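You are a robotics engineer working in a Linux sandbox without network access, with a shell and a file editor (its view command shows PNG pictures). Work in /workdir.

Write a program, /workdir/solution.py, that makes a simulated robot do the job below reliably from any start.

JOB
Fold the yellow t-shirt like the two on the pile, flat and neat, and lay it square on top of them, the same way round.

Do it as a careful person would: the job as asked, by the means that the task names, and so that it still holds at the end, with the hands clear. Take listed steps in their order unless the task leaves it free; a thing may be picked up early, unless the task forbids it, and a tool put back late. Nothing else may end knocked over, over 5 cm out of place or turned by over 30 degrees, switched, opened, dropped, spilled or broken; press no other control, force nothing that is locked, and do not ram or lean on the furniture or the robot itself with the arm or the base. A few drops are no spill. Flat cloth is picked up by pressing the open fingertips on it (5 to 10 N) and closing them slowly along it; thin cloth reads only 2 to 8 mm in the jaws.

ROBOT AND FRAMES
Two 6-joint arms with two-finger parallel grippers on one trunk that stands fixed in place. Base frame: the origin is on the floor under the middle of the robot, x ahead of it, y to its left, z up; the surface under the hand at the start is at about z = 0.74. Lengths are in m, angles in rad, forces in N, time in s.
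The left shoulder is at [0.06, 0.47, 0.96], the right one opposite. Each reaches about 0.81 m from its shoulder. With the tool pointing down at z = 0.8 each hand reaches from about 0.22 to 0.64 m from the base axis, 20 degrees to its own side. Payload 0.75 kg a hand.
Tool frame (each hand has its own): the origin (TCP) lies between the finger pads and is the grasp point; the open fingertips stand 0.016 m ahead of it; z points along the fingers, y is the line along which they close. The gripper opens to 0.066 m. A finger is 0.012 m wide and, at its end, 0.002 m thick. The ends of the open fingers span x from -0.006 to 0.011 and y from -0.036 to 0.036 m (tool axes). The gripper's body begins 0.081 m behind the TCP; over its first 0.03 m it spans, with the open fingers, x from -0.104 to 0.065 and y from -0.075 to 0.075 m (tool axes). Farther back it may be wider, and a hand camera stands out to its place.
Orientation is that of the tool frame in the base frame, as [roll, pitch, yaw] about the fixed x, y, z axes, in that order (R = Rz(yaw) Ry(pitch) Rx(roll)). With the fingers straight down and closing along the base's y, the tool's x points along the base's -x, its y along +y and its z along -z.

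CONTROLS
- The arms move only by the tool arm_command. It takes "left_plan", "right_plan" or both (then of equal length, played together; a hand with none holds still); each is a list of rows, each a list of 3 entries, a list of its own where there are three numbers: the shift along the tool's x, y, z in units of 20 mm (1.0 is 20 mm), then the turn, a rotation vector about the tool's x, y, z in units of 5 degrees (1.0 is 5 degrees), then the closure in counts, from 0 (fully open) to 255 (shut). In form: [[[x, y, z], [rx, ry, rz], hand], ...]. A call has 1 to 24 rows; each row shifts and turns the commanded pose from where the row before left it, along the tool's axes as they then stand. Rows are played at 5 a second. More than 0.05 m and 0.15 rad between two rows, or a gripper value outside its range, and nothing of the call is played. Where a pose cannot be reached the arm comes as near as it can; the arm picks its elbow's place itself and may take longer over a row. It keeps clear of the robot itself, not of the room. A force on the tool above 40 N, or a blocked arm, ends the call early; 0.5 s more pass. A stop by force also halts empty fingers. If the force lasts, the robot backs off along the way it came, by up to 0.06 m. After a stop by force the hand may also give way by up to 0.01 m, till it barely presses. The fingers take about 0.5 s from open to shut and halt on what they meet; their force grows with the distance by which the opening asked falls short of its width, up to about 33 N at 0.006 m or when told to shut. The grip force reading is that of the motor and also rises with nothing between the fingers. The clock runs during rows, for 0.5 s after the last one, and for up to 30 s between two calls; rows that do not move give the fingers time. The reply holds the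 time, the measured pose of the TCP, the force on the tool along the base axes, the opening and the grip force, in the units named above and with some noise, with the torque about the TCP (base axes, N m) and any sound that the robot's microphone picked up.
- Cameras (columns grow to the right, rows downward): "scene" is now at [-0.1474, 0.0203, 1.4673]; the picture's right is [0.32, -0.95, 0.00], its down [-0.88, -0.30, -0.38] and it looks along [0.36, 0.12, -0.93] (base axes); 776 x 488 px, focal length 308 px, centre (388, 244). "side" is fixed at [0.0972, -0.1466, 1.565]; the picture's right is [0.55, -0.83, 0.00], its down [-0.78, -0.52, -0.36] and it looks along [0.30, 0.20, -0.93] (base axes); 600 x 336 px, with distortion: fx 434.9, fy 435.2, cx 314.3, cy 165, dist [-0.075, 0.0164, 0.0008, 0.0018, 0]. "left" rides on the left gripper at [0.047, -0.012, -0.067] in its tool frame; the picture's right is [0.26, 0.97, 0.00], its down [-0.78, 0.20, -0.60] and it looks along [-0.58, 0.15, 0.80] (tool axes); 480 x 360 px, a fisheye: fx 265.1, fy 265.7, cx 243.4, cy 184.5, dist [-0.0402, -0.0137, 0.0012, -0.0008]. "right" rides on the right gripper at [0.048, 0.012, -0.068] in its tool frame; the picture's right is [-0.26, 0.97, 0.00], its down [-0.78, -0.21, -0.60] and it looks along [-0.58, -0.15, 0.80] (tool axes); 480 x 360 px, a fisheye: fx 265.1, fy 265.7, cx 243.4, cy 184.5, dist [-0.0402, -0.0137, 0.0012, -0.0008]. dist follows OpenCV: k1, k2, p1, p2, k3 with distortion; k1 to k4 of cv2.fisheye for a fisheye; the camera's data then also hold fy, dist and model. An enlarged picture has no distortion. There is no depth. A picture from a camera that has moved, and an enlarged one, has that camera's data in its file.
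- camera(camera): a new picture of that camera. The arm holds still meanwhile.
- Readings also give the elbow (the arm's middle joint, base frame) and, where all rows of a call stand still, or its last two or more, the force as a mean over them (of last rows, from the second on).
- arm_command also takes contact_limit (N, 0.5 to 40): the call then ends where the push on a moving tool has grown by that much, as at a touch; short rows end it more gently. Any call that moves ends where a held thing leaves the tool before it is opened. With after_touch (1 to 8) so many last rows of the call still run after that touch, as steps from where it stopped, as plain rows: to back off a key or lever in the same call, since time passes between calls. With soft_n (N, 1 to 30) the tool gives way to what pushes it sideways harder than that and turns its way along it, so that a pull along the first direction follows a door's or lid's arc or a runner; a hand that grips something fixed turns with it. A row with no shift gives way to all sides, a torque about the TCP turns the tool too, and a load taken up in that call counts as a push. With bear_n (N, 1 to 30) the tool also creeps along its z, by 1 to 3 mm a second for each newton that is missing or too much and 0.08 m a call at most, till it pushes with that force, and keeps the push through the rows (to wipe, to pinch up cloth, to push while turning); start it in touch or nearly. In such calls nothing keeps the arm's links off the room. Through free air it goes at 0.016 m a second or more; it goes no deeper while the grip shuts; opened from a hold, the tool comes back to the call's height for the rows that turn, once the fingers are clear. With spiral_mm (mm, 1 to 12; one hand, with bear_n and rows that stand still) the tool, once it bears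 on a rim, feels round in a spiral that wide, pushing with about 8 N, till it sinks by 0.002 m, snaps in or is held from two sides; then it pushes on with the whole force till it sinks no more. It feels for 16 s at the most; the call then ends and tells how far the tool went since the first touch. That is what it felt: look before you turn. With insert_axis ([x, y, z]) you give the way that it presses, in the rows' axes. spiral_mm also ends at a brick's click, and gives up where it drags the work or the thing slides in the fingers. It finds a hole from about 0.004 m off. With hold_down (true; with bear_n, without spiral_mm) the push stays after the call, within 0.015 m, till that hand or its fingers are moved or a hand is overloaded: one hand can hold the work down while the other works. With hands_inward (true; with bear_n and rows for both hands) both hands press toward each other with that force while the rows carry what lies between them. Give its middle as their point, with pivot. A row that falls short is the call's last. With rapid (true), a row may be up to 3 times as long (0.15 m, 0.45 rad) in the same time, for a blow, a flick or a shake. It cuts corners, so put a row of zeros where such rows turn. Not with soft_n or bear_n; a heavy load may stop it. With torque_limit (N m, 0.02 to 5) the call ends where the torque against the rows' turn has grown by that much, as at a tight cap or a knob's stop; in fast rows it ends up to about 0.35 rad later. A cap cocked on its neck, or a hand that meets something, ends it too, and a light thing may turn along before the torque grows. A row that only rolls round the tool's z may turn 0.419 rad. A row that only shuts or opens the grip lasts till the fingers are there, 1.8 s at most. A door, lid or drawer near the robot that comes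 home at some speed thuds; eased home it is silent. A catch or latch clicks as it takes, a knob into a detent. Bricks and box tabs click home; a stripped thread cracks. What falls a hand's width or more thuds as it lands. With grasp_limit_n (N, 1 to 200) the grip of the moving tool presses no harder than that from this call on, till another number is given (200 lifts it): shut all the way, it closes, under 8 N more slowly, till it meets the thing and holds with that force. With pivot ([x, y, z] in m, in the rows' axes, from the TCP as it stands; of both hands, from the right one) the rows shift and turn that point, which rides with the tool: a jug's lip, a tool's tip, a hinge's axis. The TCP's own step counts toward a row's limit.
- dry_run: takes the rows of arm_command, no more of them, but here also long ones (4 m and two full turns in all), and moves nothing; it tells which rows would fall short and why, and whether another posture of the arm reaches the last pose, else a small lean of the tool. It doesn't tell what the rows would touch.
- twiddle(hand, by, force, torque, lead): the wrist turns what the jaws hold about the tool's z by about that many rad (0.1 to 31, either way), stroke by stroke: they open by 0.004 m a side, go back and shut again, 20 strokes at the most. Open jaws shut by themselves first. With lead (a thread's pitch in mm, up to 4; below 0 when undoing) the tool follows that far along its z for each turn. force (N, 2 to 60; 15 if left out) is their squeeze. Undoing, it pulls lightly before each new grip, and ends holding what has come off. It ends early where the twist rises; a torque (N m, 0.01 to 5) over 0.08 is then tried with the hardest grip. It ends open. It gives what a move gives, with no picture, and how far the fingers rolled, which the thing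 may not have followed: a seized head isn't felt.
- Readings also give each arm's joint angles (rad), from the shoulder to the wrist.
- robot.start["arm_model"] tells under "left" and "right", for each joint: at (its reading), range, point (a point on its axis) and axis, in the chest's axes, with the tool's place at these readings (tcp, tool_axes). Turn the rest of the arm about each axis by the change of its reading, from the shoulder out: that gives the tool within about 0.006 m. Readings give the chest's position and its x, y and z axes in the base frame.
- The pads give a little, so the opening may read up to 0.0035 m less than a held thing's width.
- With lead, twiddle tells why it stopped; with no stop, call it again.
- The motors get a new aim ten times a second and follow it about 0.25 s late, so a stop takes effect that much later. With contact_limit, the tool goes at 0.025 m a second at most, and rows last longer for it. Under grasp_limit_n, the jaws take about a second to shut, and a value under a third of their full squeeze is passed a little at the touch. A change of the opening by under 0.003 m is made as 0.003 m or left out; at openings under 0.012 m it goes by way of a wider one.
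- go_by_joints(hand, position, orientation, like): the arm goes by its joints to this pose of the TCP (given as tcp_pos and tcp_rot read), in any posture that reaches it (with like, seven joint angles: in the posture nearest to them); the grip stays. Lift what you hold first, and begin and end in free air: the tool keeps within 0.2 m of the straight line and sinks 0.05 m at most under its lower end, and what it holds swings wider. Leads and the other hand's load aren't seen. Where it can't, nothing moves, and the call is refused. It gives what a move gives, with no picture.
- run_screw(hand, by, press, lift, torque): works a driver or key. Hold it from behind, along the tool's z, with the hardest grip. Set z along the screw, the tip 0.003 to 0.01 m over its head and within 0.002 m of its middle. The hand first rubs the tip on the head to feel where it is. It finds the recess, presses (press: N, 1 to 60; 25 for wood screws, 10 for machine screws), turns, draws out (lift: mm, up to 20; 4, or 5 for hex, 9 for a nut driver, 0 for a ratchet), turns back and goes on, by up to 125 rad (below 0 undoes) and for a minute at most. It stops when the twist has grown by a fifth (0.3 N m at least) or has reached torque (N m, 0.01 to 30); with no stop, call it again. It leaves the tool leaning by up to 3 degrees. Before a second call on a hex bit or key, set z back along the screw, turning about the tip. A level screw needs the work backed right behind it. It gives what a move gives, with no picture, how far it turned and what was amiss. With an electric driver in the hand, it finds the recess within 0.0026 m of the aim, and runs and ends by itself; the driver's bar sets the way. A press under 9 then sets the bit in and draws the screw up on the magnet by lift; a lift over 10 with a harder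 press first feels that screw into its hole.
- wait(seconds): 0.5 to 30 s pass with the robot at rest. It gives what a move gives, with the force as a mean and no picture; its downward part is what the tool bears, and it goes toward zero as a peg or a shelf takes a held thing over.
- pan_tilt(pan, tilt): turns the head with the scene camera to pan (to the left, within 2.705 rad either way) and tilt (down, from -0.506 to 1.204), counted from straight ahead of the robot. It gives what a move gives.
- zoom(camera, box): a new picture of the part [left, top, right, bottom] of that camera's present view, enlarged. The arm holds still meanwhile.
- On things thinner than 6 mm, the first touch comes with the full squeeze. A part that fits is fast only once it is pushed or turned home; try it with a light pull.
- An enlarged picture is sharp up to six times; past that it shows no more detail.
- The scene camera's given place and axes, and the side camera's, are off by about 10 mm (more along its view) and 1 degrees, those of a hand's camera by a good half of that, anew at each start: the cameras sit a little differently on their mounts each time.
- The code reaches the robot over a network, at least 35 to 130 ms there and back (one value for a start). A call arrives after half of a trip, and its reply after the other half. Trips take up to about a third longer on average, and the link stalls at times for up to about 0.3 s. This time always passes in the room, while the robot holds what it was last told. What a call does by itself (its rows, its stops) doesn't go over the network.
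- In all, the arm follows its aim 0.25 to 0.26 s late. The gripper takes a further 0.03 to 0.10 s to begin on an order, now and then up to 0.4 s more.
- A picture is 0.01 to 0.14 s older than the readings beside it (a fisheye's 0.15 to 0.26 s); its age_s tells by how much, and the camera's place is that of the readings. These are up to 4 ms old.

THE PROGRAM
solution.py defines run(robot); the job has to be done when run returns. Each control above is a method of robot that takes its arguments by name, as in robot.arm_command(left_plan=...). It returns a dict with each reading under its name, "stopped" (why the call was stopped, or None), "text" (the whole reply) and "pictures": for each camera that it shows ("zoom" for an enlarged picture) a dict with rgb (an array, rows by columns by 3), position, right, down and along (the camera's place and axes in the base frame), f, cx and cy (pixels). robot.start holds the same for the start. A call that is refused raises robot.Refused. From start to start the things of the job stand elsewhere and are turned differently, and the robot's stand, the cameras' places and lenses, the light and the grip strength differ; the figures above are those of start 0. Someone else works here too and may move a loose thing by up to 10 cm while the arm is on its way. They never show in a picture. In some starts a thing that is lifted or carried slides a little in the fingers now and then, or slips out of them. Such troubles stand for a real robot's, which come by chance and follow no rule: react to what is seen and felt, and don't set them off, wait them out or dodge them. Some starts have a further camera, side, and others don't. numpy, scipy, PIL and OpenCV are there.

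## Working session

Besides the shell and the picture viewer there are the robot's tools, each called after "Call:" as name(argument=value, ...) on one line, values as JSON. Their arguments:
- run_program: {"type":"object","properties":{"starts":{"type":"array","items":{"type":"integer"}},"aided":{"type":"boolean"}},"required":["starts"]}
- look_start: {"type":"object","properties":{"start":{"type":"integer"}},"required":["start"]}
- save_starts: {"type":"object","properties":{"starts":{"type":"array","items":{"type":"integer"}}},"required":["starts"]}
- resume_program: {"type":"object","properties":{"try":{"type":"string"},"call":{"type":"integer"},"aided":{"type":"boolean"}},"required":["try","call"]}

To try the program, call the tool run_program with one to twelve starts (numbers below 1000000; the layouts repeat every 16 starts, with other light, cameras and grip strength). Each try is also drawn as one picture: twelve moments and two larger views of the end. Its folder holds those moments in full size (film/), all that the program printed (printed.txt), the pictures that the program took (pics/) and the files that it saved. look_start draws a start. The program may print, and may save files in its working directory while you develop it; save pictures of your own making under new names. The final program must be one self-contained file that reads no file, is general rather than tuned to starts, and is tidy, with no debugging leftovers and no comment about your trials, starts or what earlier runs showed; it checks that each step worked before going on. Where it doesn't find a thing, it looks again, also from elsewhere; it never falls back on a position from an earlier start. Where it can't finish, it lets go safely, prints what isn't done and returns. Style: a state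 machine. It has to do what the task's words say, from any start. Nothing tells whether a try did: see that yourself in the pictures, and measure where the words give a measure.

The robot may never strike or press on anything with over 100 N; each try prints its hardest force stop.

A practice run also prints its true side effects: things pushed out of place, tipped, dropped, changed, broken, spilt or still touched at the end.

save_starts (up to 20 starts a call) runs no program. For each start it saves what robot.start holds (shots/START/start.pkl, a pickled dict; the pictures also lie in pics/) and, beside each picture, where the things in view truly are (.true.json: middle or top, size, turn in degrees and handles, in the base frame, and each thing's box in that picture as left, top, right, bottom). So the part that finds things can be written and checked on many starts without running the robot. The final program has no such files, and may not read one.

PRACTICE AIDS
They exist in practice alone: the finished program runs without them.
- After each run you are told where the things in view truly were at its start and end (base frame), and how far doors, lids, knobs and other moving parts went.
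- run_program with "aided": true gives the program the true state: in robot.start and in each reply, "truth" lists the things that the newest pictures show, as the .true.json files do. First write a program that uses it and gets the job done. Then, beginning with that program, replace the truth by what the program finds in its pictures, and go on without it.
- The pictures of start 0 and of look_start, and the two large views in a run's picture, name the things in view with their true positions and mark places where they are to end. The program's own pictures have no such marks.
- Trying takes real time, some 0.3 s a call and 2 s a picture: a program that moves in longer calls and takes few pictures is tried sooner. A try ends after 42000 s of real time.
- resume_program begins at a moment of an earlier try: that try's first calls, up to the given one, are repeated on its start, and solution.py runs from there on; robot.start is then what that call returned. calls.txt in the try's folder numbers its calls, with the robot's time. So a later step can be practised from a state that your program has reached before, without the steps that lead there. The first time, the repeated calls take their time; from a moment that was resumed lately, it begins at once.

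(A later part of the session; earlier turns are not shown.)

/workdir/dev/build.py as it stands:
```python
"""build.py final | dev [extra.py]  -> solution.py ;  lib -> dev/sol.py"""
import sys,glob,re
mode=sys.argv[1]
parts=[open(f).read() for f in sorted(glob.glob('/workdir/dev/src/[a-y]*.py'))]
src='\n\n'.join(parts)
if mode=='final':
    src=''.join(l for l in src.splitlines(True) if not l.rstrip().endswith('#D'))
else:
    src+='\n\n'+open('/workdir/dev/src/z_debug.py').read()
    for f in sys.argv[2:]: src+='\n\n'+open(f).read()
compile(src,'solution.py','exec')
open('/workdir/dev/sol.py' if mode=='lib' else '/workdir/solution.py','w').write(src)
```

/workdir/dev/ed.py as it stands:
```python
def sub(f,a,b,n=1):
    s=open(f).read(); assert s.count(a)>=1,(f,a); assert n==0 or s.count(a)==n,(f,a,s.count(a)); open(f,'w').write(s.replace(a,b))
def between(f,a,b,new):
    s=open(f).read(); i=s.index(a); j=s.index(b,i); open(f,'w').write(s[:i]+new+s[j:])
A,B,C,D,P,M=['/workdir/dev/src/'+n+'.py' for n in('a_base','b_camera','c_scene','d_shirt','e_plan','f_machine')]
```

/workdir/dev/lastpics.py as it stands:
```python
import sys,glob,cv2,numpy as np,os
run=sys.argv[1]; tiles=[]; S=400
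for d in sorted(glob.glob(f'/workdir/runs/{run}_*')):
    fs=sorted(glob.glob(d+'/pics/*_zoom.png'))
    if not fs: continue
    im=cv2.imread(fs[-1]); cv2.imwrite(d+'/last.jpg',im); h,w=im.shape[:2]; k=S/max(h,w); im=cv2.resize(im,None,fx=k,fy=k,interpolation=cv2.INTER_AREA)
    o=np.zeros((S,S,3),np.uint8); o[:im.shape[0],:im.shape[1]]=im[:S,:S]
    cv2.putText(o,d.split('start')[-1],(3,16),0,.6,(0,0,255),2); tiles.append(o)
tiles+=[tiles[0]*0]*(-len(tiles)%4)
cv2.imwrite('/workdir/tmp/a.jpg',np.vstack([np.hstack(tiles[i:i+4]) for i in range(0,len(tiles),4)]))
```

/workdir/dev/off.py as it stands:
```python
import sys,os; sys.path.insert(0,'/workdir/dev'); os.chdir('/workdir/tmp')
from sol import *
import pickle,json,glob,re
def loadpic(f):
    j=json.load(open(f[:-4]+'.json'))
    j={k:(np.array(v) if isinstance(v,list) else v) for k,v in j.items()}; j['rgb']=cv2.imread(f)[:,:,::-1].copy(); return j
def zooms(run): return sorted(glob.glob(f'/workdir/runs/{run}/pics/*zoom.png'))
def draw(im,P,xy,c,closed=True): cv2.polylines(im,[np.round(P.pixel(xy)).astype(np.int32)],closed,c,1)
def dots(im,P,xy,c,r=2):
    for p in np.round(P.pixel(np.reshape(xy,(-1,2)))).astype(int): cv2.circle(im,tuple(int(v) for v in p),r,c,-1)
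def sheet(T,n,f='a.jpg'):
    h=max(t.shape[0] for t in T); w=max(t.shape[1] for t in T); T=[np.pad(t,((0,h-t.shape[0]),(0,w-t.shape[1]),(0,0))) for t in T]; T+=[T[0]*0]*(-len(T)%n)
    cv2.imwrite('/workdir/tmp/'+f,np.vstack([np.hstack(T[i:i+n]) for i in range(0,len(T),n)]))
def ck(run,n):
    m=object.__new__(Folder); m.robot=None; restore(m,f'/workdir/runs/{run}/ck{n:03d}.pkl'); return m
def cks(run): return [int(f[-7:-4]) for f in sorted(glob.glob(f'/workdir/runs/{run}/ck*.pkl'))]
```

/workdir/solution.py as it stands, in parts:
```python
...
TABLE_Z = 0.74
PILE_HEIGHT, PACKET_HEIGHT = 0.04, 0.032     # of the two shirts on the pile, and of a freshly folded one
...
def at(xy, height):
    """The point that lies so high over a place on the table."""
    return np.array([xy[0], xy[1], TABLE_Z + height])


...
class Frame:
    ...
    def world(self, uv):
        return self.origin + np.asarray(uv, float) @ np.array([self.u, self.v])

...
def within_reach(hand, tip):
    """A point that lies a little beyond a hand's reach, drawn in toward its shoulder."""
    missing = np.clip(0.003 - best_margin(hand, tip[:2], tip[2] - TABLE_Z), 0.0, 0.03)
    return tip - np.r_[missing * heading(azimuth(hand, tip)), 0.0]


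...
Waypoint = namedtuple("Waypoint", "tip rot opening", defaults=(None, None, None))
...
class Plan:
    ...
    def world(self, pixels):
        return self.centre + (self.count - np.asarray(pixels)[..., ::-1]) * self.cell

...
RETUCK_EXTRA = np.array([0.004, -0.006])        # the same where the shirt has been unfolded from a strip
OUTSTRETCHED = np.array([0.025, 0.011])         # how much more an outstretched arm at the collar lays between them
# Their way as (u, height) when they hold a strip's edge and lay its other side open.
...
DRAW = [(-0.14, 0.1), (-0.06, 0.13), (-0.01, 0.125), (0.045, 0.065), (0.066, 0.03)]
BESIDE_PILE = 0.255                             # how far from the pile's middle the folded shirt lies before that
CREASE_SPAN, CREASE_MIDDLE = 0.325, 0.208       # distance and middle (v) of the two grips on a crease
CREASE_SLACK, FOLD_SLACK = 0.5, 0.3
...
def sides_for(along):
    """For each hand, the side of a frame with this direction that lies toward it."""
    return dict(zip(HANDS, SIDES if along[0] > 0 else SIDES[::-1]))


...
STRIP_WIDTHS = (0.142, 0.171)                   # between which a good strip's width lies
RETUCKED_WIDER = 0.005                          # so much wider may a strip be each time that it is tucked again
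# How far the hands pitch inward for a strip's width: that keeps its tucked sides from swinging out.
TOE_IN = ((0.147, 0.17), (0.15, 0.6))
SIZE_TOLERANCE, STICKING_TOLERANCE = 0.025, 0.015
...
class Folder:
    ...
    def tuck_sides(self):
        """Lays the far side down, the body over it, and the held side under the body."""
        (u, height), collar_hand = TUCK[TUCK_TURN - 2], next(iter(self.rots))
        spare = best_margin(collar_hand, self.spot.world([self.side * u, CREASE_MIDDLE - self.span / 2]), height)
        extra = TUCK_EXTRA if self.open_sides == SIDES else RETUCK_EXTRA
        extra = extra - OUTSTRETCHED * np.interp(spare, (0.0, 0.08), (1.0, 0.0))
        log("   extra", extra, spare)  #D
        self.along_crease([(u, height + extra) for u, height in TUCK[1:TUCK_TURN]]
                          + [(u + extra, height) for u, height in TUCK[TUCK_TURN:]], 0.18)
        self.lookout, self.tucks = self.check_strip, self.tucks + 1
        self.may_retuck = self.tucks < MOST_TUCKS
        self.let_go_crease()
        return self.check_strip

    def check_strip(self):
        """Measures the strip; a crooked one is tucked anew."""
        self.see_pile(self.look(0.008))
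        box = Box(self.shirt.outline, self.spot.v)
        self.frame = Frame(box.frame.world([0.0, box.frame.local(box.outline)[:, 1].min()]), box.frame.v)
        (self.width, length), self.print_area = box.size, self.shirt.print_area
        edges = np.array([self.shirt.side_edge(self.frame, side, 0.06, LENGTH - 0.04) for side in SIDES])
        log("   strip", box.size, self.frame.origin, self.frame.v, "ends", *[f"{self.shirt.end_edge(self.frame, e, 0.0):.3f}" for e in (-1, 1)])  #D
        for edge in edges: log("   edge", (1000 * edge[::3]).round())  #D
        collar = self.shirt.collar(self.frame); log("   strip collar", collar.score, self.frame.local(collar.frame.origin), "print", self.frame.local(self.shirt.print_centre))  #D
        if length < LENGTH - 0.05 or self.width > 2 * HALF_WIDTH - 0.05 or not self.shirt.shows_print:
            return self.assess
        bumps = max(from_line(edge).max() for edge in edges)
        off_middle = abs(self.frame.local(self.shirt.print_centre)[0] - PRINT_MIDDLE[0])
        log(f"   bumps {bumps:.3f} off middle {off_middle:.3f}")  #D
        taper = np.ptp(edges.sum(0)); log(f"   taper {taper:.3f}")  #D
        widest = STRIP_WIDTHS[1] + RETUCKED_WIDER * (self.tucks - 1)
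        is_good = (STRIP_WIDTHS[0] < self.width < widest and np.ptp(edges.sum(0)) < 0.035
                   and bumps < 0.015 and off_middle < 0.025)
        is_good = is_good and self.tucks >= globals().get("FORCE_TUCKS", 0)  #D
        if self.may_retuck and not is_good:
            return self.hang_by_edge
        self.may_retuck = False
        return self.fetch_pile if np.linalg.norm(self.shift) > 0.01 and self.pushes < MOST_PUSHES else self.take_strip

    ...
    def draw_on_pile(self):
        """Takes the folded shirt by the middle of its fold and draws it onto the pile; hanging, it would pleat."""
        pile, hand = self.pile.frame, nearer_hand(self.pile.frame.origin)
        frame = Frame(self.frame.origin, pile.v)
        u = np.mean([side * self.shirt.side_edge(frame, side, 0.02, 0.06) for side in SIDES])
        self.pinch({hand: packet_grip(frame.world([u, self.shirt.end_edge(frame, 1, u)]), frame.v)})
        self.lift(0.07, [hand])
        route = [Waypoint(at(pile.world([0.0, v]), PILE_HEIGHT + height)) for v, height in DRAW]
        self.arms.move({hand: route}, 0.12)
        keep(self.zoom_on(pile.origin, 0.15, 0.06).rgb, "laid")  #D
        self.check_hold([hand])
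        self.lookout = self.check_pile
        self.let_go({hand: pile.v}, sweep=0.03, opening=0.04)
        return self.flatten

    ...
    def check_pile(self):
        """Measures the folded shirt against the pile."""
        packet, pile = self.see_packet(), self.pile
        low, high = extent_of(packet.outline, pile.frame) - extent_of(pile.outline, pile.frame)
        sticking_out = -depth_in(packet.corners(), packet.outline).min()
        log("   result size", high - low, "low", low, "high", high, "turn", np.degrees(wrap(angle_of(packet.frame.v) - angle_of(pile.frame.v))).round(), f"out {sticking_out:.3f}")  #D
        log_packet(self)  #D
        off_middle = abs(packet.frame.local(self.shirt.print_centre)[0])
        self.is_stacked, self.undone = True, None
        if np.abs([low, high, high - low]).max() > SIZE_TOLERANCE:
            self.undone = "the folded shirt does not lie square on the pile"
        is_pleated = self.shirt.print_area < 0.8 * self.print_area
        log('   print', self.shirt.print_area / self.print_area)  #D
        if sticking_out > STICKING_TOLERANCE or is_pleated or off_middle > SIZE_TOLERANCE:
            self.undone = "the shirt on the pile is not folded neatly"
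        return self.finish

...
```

```bash
cd /workdir/dev; cat > e13.py <<'EOF'
from ed import *
sub(P, "OUTSTRETCHED = np.array([0.025, 0.011]) ", "OUTSTRETCHED = np.array([0.018, 0.008]) ")
sub(M, "np.interp(spare, (0.0, 0.08), (1.0, 0.0))", "np.interp(spare, (0.0, 0.1), (1.0, 0.0))")
sub(A, "tip[2] - TABLE_Z), 0.0, 0.03)", "tip[2] - TABLE_Z), 0.0, 0.05)")
sub(P, "BESIDE_PILE = 0.255                             # how far from the pile's middle the folded shirt lies before that\n",
       "DRAW_ASIDE = 0.009                              # how far to that hand's own side this way runs\n"
       "BESIDE_PILE = 0.255                             # how far from the pile's middle the folded shirt lies before that\n")
sub(M, """        route = [Waypoint(at(pile.world([0.0, v]), PILE_HEIGHT + height)) for v, height in DRAW]
""", """        aside = sides_for(pile.v)[hand] * DRAW_ASIDE
        route = [Waypoint(at(pile.world([aside, v]), PILE_HEIGHT + height)) for v, height in DRAW]
""")
sub(M, """RETUCKED_WIDER = 0.005                          # so much wider may a strip be each time that it is tucked again
""", """MOST_TAPER, MOST_OFF_MIDDLE = 0.027, 0.015      # of a good strip, and of its print
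RETUCK_LEEWAY = 0.005                           # so much worse may a strip be each time that it is tucked again
""")
between(M, "        widest = STRIP_WIDTHS[1]", "        is_good = is_good and", """        excess = max(self.width - STRIP_WIDTHS[1], np.ptp(edges.sum(0)) - MOST_TAPER, off_middle - MOST_OFF_MIDDLE)
        is_good = self.width > STRIP_WIDTHS[0] and bumps < 0.015 and excess < RETUCK_LEEWAY * (self.tucks - 1)
""")
sub(M, "        if np.abs([low, high, high - low]).max() > SIZE_TOLERANCE:\n", "        if np.abs([low, high, high - low]).max() > SIZE_TOLERANCE or packet.frame.v @ pile.frame.v < 0.96:\n")
EOF
PYTHONPATH=. python3 e13.py; python3 build.py lib x_par.py && timeout 550 python3 mock.py 10 7 1 0 2>&1 | grep -v "^ " | cut -c1-200; python3 build.py final; cp -r src src_096; cp ../solution.py solution_096.py; cd ..; wc solution.py; awk 'length>120' solution.py; grep -n "#D\|log(\|keep(\|open(" solution.py | grep -v "np.log\|def lay_open"; python3 -m pyflakes solution.py 2>&1 | head; python3 -c "import solution"; sed -n '/def check_strip/,/def hang_by_edge/p' solution.py
```

```text
open_heap failed: the shirt lies out of reach
The shirt lies folded on the pile.
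10 t=173 reach 0.0001 gap -0.010 assess choose open_h spread lay_op assess hang_b stretc tuck_s check_ take_s lay_on check_ slide_ check_ draw_o flatte check_ finish {('pile', 'open_heap', 'right'): n
The shirt lies folded on the pile.
7 t=153 reach 0.0001 gap -0.001 lay_op assess hang_b stretc tuck_s check_ fetch_ check_ take_s lay_on flatte check_ finish return finish {('gap', 'take_strip'): np.float64(0.001), ('pile', 'return_pil
The shirt lies folded on the pile.
1 t=150 reach 0.0001 gap -0.001 lay_op assess hang_b stretc tuck_s check_ fetch_ check_ take_s lay_on flatte check_ finish return finish {('gap', 'take_strip'): np.float64(0.001), ('pile', 'return_pil
open_heap failed: the shirt lies out of reach
The shirt lies folded on the pile.
0 t=139 reach 0.0001 gap -0.001 assess choose open_h spread lay_op assess hang_b stretc tuck_s check_ take_s lay_on flatte check_ finish {('gap', 'take_strip'): np.float64(0.001)} [0.65 0.11] [-1.  0.
 1862 11192 97360 solution.py
python3.13: No module named pyflakes
    def check_strip(self):
        """Measures the strip; a crooked one is tucked anew."""
        self.see_pile(self.look(0.008))
        box = Box(self.shirt.outline, self.spot.v)
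        self.frame = Frame(box.frame.world([0.0, box.frame.local(box.outline)[:, 1].min()]), box.frame.v)
        (self.width, length), self.print_area = box.size, self.shirt.print_area
        edges = np.array([self.shirt.side_edge(self.frame, side, 0.06, LENGTH - 0.04) for side in SIDES])
        if length < LENGTH - 0.05 or self.width > 2 * HALF_WIDTH - 0.05 or not self.shirt.shows_print:
            return self.assess
        bumps = max(from_line(edge).max() for edge in edges)
        off_middle = abs(self.frame.local(self.shirt.print_centre)[0] - PRINT_MIDDLE[0])
        excess = max(self.width - STRIP_WIDTHS[1], np.ptp(edges.sum(0)) - MOST_TAPER, off_middle - MOST_OFF_MIDDLE)
        is_good = self.width > STRIP_WIDTHS[0] and bumps < 0.015 and excess < RETUCK_LEEWAY * (self.tucks - 1)
        if self.may_retuck and not is_good:
            return self.hang_by_edge
        self.may_retuck = False
        return self.fetch_pile if np.linalg.norm(self.shift) > 0.01 and self.pushes < MOST_PUSHES else self.take_strip

    def hang_by_edge(self):
```

Call:
run_program(starts=[350,351,352,353,354,355,356,357,358,359,360,361])

```text
start 350: the program ran to its end; ended at 189 s after 125 calls; force stops 0; side effects: none; picture: runs/096_start350/film.png
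truly, at the start (base frame, m): yellow t-shirt middle [0.432, -0.044, 0.763], its own corners (two of the hem, then the upper outer ends) [[0.341, -0.05, 0.742], [0.401, -0.119, 0.755], [0.471, -0.138, 0.753], [0.413, 0.062, 0.741]], the middle of its top edge [0.532, -0.095, 0.755], 23% lying open; folded blue t-shirt middle [0.449, -0.237, 0.77], turned -83.0 degrees; folded red t-shirt middle [0.454, -0.228, 0.75], turned -85.0 degrees
truly, at the end (base frame, m): yellow t-shirt middle [0.452, -0.231, 0.796], its own corners (two of the hem, then the upper outer ends) [[0.531, -0.203, 0.79], [0.541, -0.285, 0.785], [0.453, -0.192, 0.81], [0.512, -0.256, 0.794]], the middle of its top edge [0.545, -0.234, 0.786], 26% lying open; folded blue t-shirt middle [0.449, -0.237, 0.77], turned -83.0 degrees; folded red t-shirt middle [0.454, -0.228, 0.75], turned -85.0 degrees
open_heap failed: the shirt lies out of reach
The shirt lies folded on the pile.

start 351: the program ran to its end; ended at 111 s after 72 calls; force stops 1, the hardest at 40 N; side effects: none; picture: runs/096_start351/film.png
truly, at the start (base frame, m): yellow t-shirt middle [0.399, 0.097, 0.763], its own corners (two of the hem, then the upper outer ends) [[0.309, 0.112, 0.742], [0.353, 0.031, 0.755], [0.419, -0.005, 0.752], [0.404, 0.205, 0.741]], the middle of its top edge [0.487, 0.027, 0.755], 24% lying open; folded blue t-shirt middle [0.439, -0.136, 0.77], turned -84.0 degrees; folded red t-shirt middle [0.444, -0.128, 0.75], turned -86.0 degrees
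truly, at the end (base frame, m): yellow t-shirt middle [0.438, -0.128, 0.794], its own corners (two of the hem, then the upper outer ends) [[0.511, -0.089, 0.791], [0.53, -0.178, 0.788], [0.485, -0.089, 0.804], [0.482, -0.134, 0.789]], the middle of its top edge [0.533, -0.118, 0.782], 28% lying open
The shirt lies folded on the pile.

start 352: the program ran to its end; ended at 164 s after 116 calls; force stops 2, the hardest at 50 N; side effects: none; picture: runs/096_start352/film.png
truly, at the start (base frame, m): yellow t-shirt middle [0.369, -0.062, 0.763], its own corners (two of the hem, then the upper outer ends) [[0.282, -0.093, 0.742], [0.359, -0.142, 0.755], [0.434, -0.143, 0.752], [0.322, 0.035, 0.741]], the middle of its top edge [0.479, -0.083, 0.755], 24% lying open; folded blue t-shirt middle [0.355, -0.245, 0.77], turned -97.0 degrees; folded red t-shirt middle [0.36, -0.241, 0.75], turned -100.0 degrees
truly, at the end (base frame, m): yellow t-shirt middle [0.347, -0.241, 0.797], its own corners (two of the hem, then the upper outer ends) [[0.429, -0.213, 0.8], [0.398, -0.304, 0.799], [0.406, -0.245, 0.807], [0.384, -0.255, 0.793]], the middle of its top edge [0.443, -0.247, 0.782], 27% lying open; folded blue t-shirt middle [0.355, -0.245, 0.77], turned -97.0 degrees; folded red t-shirt middle [0.36, -0.241, 0.75], turned -100.0 degrees
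open_heap failed: the shirt lies out of reach
open_heap failed: the right hand holds no cloth
The shirt lies folded on the pile.

start 353: the program ran to its end; ended at 144 s after 89 calls; force stops 0; side effects: none; picture: runs/096_start353/film.png
truly, at the start (base frame, m): yellow t-shirt middle [0.421, -0.038, 0.763], its own corners (two of the hem, then the upper outer ends) [[0.33, -0.032, 0.742], [0.38, -0.108, 0.755], [0.449, -0.139, 0.752], [0.416, 0.069, 0.741]], the middle of its top edge [0.514, -0.102, 0.755], 23% lying open; folded blue t-shirt middle [0.505, -0.319, 0.77], turned -74.0 degrees; folded red t-shirt middle [0.509, -0.309, 0.75], turned -77.0 degrees
truly, at the end (base frame, m): yellow t-shirt middle [0.499, -0.315, 0.797], its own corners (two of the hem, then the upper outer ends) [[0.589, -0.224, 0.785], [0.573, -0.309, 0.792], [0.56, -0.285, 0.801], [0.515, -0.368, 0.799]], the middle of its top edge [0.585, -0.296, 0.784], 25% lying open; folded blue t-shirt middle [0.507, -0.319, 0.77], turned -77.0 degrees; folded red t-shirt middle [0.511, -0.314, 0.75], turned -77.0 degrees
The shirt lies folded on the pile.

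start 354: the program ran to its end; ended at 108 s after 71 calls; force stops 0; side effects: none; picture: runs/096_start354/film.png
truly, at the start (base frame, m): yellow t-shirt middle [0.468, 0.116, 0.763], its own corners (two of the hem, then the upper outer ends) [[0.377, 0.11, 0.742], [0.437, 0.041, 0.755], [0.509, 0.02, 0.752], [0.449, 0.222, 0.741]], the middle of its top edge [0.568, 0.065, 0.755], 24% lying open; folded blue t-shirt middle [0.538, -0.18, 0.77], turned -74.0 degrees; folded red t-shirt middle [0.541, -0.17, 0.75], turned -77.0 degrees
truly, at the end (base frame, m): yellow t-shirt middle [0.537, -0.171, 0.794], its own corners (two of the hem, then the upper outer ends) [[0.605, -0.121, 0.786], [0.615, -0.194, 0.789], [0.582, -0.126, 0.8], [0.58, -0.173, 0.792]], the middle of its top edge [0.632, -0.145, 0.779], 29% lying open
The shirt lies folded on the pile.

start 355: the program ran to its end; ended at 104 s after 71 calls; force stops 0; side effects: none; picture: runs/096_start355/film.png
truly, at the start (base frame, m): yellow t-shirt middle [0.335, 0.007, 0.763], its own corners (two of the hem, then the upper outer ends) [[0.244, 0.0, 0.742], [0.305, -0.068, 0.755], [0.377, -0.089, 0.752], [0.315, 0.112, 0.741]], the middle of its top edge [0.436, -0.042, 0.755], 24% lying open; folded blue t-shirt middle [0.345, -0.295, 0.77], turned -80.0 degrees; folded red t-shirt middle [0.349, -0.286, 0.75], turned -83.0 degrees
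truly, at the end (base frame, m): yellow t-shirt middle [0.333, -0.287, 0.796], its own corners (two of the hem, then the upper outer ends) [[0.406, -0.194, 0.782], [0.388, -0.296, 0.802], [0.387, -0.247, 0.798], [0.345, -0.29, 0.792]], the middle of its top edge [0.427, -0.26, 0.785], 27% lying open; folded blue t-shirt middle [0.345, -0.295, 0.77], turned -80.0 degrees; folded red t-shirt middle [0.349, -0.286, 0.75], turned -83.0 degrees
The shirt lies folded on the pile.

start 356: the program ran to its end; ended at 190 s after 117 calls; force stops 1, the hardest at 48 N; side effects: none; picture: runs/096_start356/film.png
truly, at the start (base frame, m): yellow t-shirt middle [0.391, -0.001, 0.763], its own corners (two of the hem, then the upper outer ends) [[0.3, -0.007, 0.742], [0.36, -0.076, 0.755], [0.432, -0.097, 0.752], [0.372, 0.105, 0.741]], the middle of its top edge [0.491, -0.052, 0.755], 24% lying open; folded blue t-shirt middle [0.399, -0.245, 0.77], turned -92.0 degrees; folded red t-shirt middle [0.404, -0.24, 0.75], turned -95.0 degrees
truly, at the end (base frame, m): yellow t-shirt middle [0.396, -0.245, 0.794], its own corners (two of the hem, then the upper outer ends) [[0.464, -0.211, 0.785], [0.469, -0.305, 0.782], [0.462, -0.208, 0.796], [0.444, -0.269, 0.786]], the middle of its top edge [0.494, -0.249, 0.782], 29% lying open; folded blue t-shirt middle [0.399, -0.245, 0.77], turned -92.0 degrees; folded red t-shirt middle [0.404, -0.24, 0.75], turned -95.0 degrees
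check_strip failed: stopped in row 4 (left hand): the force on the tool passed its limit at 48 N (the readings are from after the stop); the commanded pose is now the measured one
The shirt lies folded on the pile.

start 357: the program ran to its end; ended at 147 s after 96 calls; force stops 0; side effects: none; picture: runs/096_start357/film.png
truly, at the start (base frame, m): yellow t-shirt middle [0.442, 0.005, 0.763], its own corners (two of the hem, then the upper outer ends) [[0.364, -0.043, 0.742], [0.45, -0.075, 0.755], [0.523, -0.06, 0.751], [0.375, 0.089, 0.741]], the middle of its top edge [0.554, 0.009, 0.755], 24% lying open; folded blue t-shirt middle [0.397, -0.277, 0.77], turned -92.0 degrees; folded red t-shirt middle [0.403, -0.272, 0.75], turned -94.0 degrees
truly, at the end (base frame, m): yellow t-shirt middle [0.386, -0.282, 0.795], its own corners (two of the hem, then the upper outer ends) [[0.458, -0.256, 0.796], [0.454, -0.317, 0.803], [0.437, -0.289, 0.81], [0.437, -0.286, 0.79]], the middle of its top edge [0.483, -0.303, 0.783], 28% lying open; folded blue t-shirt middle [0.388, -0.281, 0.77], turned -87.0 degrees; folded red t-shirt middle [0.395, -0.28, 0.75], turned -90.0 degrees
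The shirt lies folded on the pile.

start 358: the program ran to its end; ended at 108 s after 75 calls; force stops 1, the hardest at 42 N; side effects: none; picture: runs/096_start358/film.png
truly, at the start (base frame, m): yellow t-shirt middle [0.414, 0.078, 0.763], its own corners (two of the hem, then the upper outer ends) [[0.341, 0.023, 0.742], [0.429, -0.002, 0.755], [0.501, 0.02, 0.751], [0.341, 0.156, 0.741]], the middle of its top edge [0.526, 0.091, 0.755], 24% lying open; folded blue t-shirt middle [0.403, -0.187, 0.77], turned -103.0 degrees; folded red t-shirt middle [0.407, -0.183, 0.75], turned -106.0 degrees
truly, at the end (base frame, m): yellow t-shirt middle [0.391, -0.187, 0.796], its own corners (two of the hem, then the upper outer ends) [[0.45, -0.141, 0.792], [0.446, -0.228, 0.793], [0.427, -0.15, 0.806], [0.418, -0.189, 0.785]], the middle of its top edge [0.489, -0.218, 0.782], 28% lying open; folded blue t-shirt middle [0.403, -0.187, 0.77], turned -103.0 degrees
The shirt lies folded on the pile.

start 359: the program ran to its end; ended at 139 s after 89 calls; force stops 0; side effects: none; picture: runs/096_start359/film.png
truly, at the start (base frame, m): yellow t-shirt middle [0.396, -0.179, 0.763], its own corners (two of the hem, then the upper outer ends) [[0.31, -0.211, 0.742], [0.388, -0.259, 0.755], [0.463, -0.259, 0.752], [0.348, -0.083, 0.741]], the middle of its top edge [0.507, -0.198, 0.755], 24% lying open; folded blue t-shirt middle [0.415, -0.45, 0.77], turned -96.0 degrees; folded red t-shirt middle [0.42, -0.445, 0.75], turned -99.0 degrees
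truly, at the end (base frame, m): yellow t-shirt middle [0.42, -0.459, 0.796], its own corners (two of the hem, then the upper outer ends) [[0.48, -0.44, 0.787], [0.46, -0.513, 0.798], [0.457, -0.472, 0.787], [0.48, -0.501, 0.8]], the middle of its top edge [0.521, -0.473, 0.779], 27% lying open; folded blue t-shirt middle [0.42, -0.46, 0.77], turned -91.0 degrees; folded red t-shirt middle [0.425, -0.46, 0.75], turned -93.0 degrees
The shirt lies folded on the pile.

start 360: the program ran to its end; ended at 108 s after 74 calls; force stops 0; side effects: none; picture: runs/096_start360/film.png
truly, at the start (base frame, m): yellow t-shirt middle [0.359, 0.119, 0.763], its own corners (two of the hem, then the upper outer ends) [[0.277, 0.079, 0.742], [0.359, 0.038, 0.755], [0.434, 0.045, 0.752], [0.302, 0.21, 0.741]], the middle of its top edge [0.472, 0.11, 0.755], 24% lying open; folded blue t-shirt middle [0.418, -0.145, 0.77], turned -108.0 degrees; folded red t-shirt middle [0.422, -0.142, 0.75], turned -111.0 degrees
truly, at the end (base frame, m): yellow t-shirt middle [0.419, -0.143, 0.797], its own corners (two of the hem, then the upper outer ends) [[0.478, -0.137, 0.791], [0.458, -0.221, 0.783], [0.476, -0.124, 0.801], [0.451, -0.173, 0.792]], the middle of its top edge [0.514, -0.184, 0.779], 28% lying open
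The shirt lies folded on the pile.

start 361: the program ran to its end; ended at 124 s after 87 calls; force stops 0; side effects: none; picture: runs/096_start361/film.png
truly, at the start (base frame, m): yellow t-shirt middle [0.379, -0.071, 0.763], its own corners (two of the hem, then the upper outer ends) [[0.293, -0.102, 0.742], [0.37, -0.151, 0.755], [0.445, -0.151, 0.752], [0.331, 0.025, 0.741]], the middle of its top edge [0.489, -0.091, 0.755], 24% lying open; folded blue t-shirt middle [0.375, -0.293, 0.77], turned -79.0 degrees; folded red t-shirt middle [0.379, -0.283, 0.75], turned -81.0 degrees
truly, at the end (base frame, m): yellow t-shirt middle [0.373, -0.29, 0.795], its own corners (two of the hem, then the upper outer ends) [[0.437, -0.251, 0.786], [0.429, -0.338, 0.8], [0.409, -0.244, 0.801], [0.407, -0.306, 0.796]], the middle of its top edge [0.475, -0.276, 0.78], 28% lying open; folded blue t-shirt middle [0.375, -0.293, 0.77], turned -79.0 degrees; folded red t-shirt middle [0.379, -0.283, 0.75], turned -81.0 degrees
open_heap failed: the shirt lies out of reach
The shirt lies folded on the pile.
```

```bash
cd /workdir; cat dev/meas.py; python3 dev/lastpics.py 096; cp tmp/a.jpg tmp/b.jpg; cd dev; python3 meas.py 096
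```

```text
"""measures the packets of a final-build run from its pictures: python3 meas.py RUN"""
from off import *
T=[]
for d in sorted(glob.glob(f'/workdir/runs/{sys.argv[1]}_*')):
    run=d.split('/')[-1]; Z=zooms(run)
    if not Z: continue
    pile=None; packet=None
    for a,b in zip(Z,Z[1:]):
        wide=View(loadpic(a))
        if wide.focal>700: continue
        nxt=[f for f in Z if f>a][:2]
        rough=find_pile(wide,[.5,0],.65,.003)
        if rough:
            for f in nxt:
                v=View(loadpic(f)); c=v.place(np.array(v.rgb.shape[1::-1])/2,.03)
                if v.focal>700 and np.linalg.norm(c-rough.frame.origin)<.06:
                    p=find_pile(v,rough.frame.origin,.17,.00125)
                    if p and p.size.prod()>.031: pile=p; packet=None
        elif pile and packet is None:
            h=PILE_HEIGHT+PACKET_HEIGHT/2
            try: S=Shirt(Plan(View(loadpic(b)),pile.frame.origin,.16,.00125,h))
            except NotFound: continue
            if S.area>.02 and np.linalg.norm(S.centre-pile.frame.origin)<.06: packet=Box(true_outline(S.plan,S.outline,PACKET_HEIGHT),pile.frame.v); SS=S
    if packet is None: print(run,'no packet'); continue
    low,high=extent_of(packet.outline,pile.frame)-extent_of(pile.outline,pile.frame)
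    out=-depth_in(packet.corners(),packet.outline).min(); f=pile.frame
    col=SS.collar(Frame(f.world([0,-.1]),f.v))
    print(run,'pile',(1000*pile.size).round(),'size',(1000*(high-low)).round(),'low',(1000*low).round(),'high',(1000*high).round(),f'out {out*1000:.0f} turn {np.degrees(wrap(angle_of(packet.frame.v)-angle_of(f.v))):.0f}','print',(1000*packet.frame.local(SS.print_centre)).round(),'collar',(1000*packet.frame.local(col.frame.origin)).round())
    im=SS.plan.rgb.copy(); draw(im,SS.plan,pile.outline,(0,0,255)); draw(im,SS.plan,packet.outline,(255,0,0)); im=cv2.resize(im,None,fx=1.5,fy=1.5)[:,:,::-1].copy(); cv2.putText(im,run[9:],(3,16),0,.6,(0,0,255),2); T.append(im)
sheet(T,4)
096_start350 no packet
096_start351 no packet
096_start352 no packet
096_start353 no packet
096_start354 no packet
096_start355 pile [174. 191.] size [8. 9.] low [-20.   1.] high [-12.  10.] out 11 turn 1 print [19. -5.] collar [  -0. -109.]
096_start356 pile [176. 191.] size [18.  4.] low [-10.  -0.] high [8. 3.] out 9 turn -3 print [ 2. -9.] collar [  -3. -106.]
096_start357 no packet
096_start358 pile [171. 188.] size [ 3. 10.] low [0. 3.] high [ 4. 13.] out 3 turn 1 print [  7. -23.] collar [   7. -106.]
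096_start359 pile [172. 185.] size [-8. 12.] low [ 3. -8.] high [-5.  4.] out 8 turn -2 print [ -0. -26.] collar [   8. -108.]
096_start360 pile [171. 187.] size [2. 9.] low [-4. -6.] high [-2.  3.] out 7 turn -3 print [  1. -32.] collar [   4. -100.]
096_start361 pile [170. 183.] size [-2.  7.] low [-0. -3.] high [-3.  4.] out 8 turn 0 print [  8. -24.] collar [   9. -102.]
```

View /workdir/tmp/b.jpg

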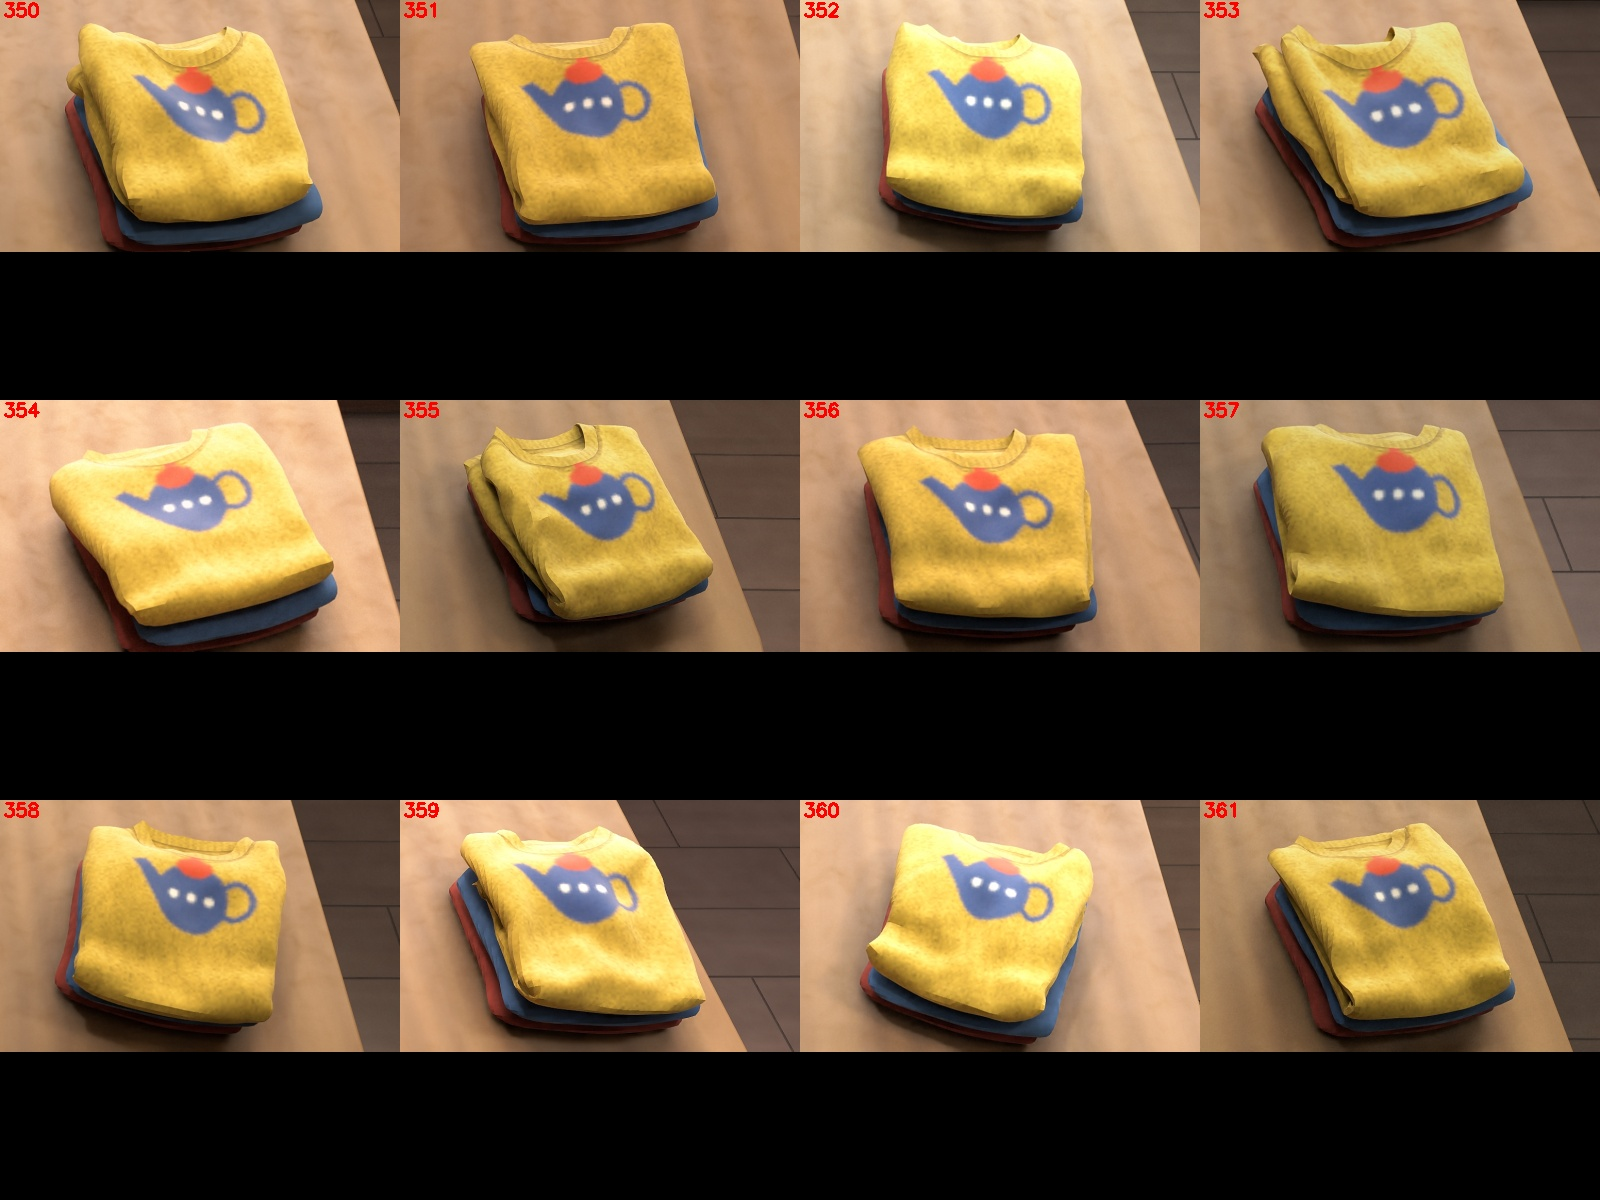

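```bash
cd /workdir; ls; cmp solution.py dev/solution_096.py && echo same; wc -l solution.py; cat dev/meas.py
```

```text
__pycache__
dev
keep
pics
runs
shots
solution.py
start0
tmp
same
1862 solution.py
"""measures the packets of a final-build run from its pictures: python3 meas.py RUN"""
from off import *
T=[]
for d in sorted(glob.glob(f'/workdir/runs/{sys.argv[1]}_*')):
    run=d.split('/')[-1]; Z=zooms(run)
    if not Z: continue
    pile=None; packet=None
    for a,b in zip(Z,Z[1:]):
        wide=View(loadpic(a))
        if wide.focal>700: continue
        nxt=[f for f in Z if f>a][:2]
        rough=find_pile(wide,[.5,0],.65,.003)
        if rough:
            for f in nxt:
                v=View(loadpic(f)); c=v.place(np.array(v.rgb.shape[1::-1])/2,.03)
                if v.focal>700 and np.linalg.norm(c-rough.frame.origin)<.06:
                    p=find_pile(v,rough.frame.origin,.17,.00125)
                    if p and p.size.prod()>.031: pile=p; packet=None
        elif pile and packet is None:
            h=PILE_HEIGHT+PACKET_HEIGHT/2
            try: S=Shirt(Plan(View(loadpic(b)),pile.frame.origin,.16,.00125,h))
            except NotFound: continue
            if S.area>.02 and np.linalg.norm(S.centre-pile.frame.origin)<.06: packet=Box(true_outline(S.plan,S.outline,PACKET_HEIGHT),pile.frame.v); SS=S
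    if packet is None: print(run,'no packet'); continue
    low,high=extent_of(packet.outline,pile.frame)-extent_of(pile.outline,pile.frame)
    out=-depth_in(packet.corners(),packet.outline).min(); f=pile.frame
    col=SS.collar(Frame(f.world([0,-.1]),f.v))
    print(run,'pile',(1000*pile.size).round(),'size',(1000*(high-low)).round(),'low',(1000*low).round(),'high',(1000*high).round(),f'out {out*1000:.0f} turn {np.degrees(wrap(angle_of(packet.frame.v)-angle_of(f.v))):.0f}','print',(1000*packet.frame.local(SS.print_centre)).round(),'collar',(1000*packet.frame.local(col.frame.origin)).round())
    im=SS.plan.rgb.copy(); draw(im,SS.plan,pile.outline,(0,0,255)); draw(im,SS.plan,packet.outline,(255,0,0)); im=cv2.resize(im,None,fx=1.5,fy=1.5)[:,:,::-1].copy(); cv2.putText(im,run[9:],(3,16),0,.6,(0,0,255),2); T.append(im)
sheet(T,4)
```

```bash
cd /workdir; ls runs 2>/dev/null | tail; ls -d */ | head -30
```

```text
096_start352
096_start353
096_start354
096_start355
096_start356
096_start357
096_start358
096_start359
096_start360
096_start361
__pycache__/
dev/
keep/
pics/
runs/
shots/
start0/
tmp/
```

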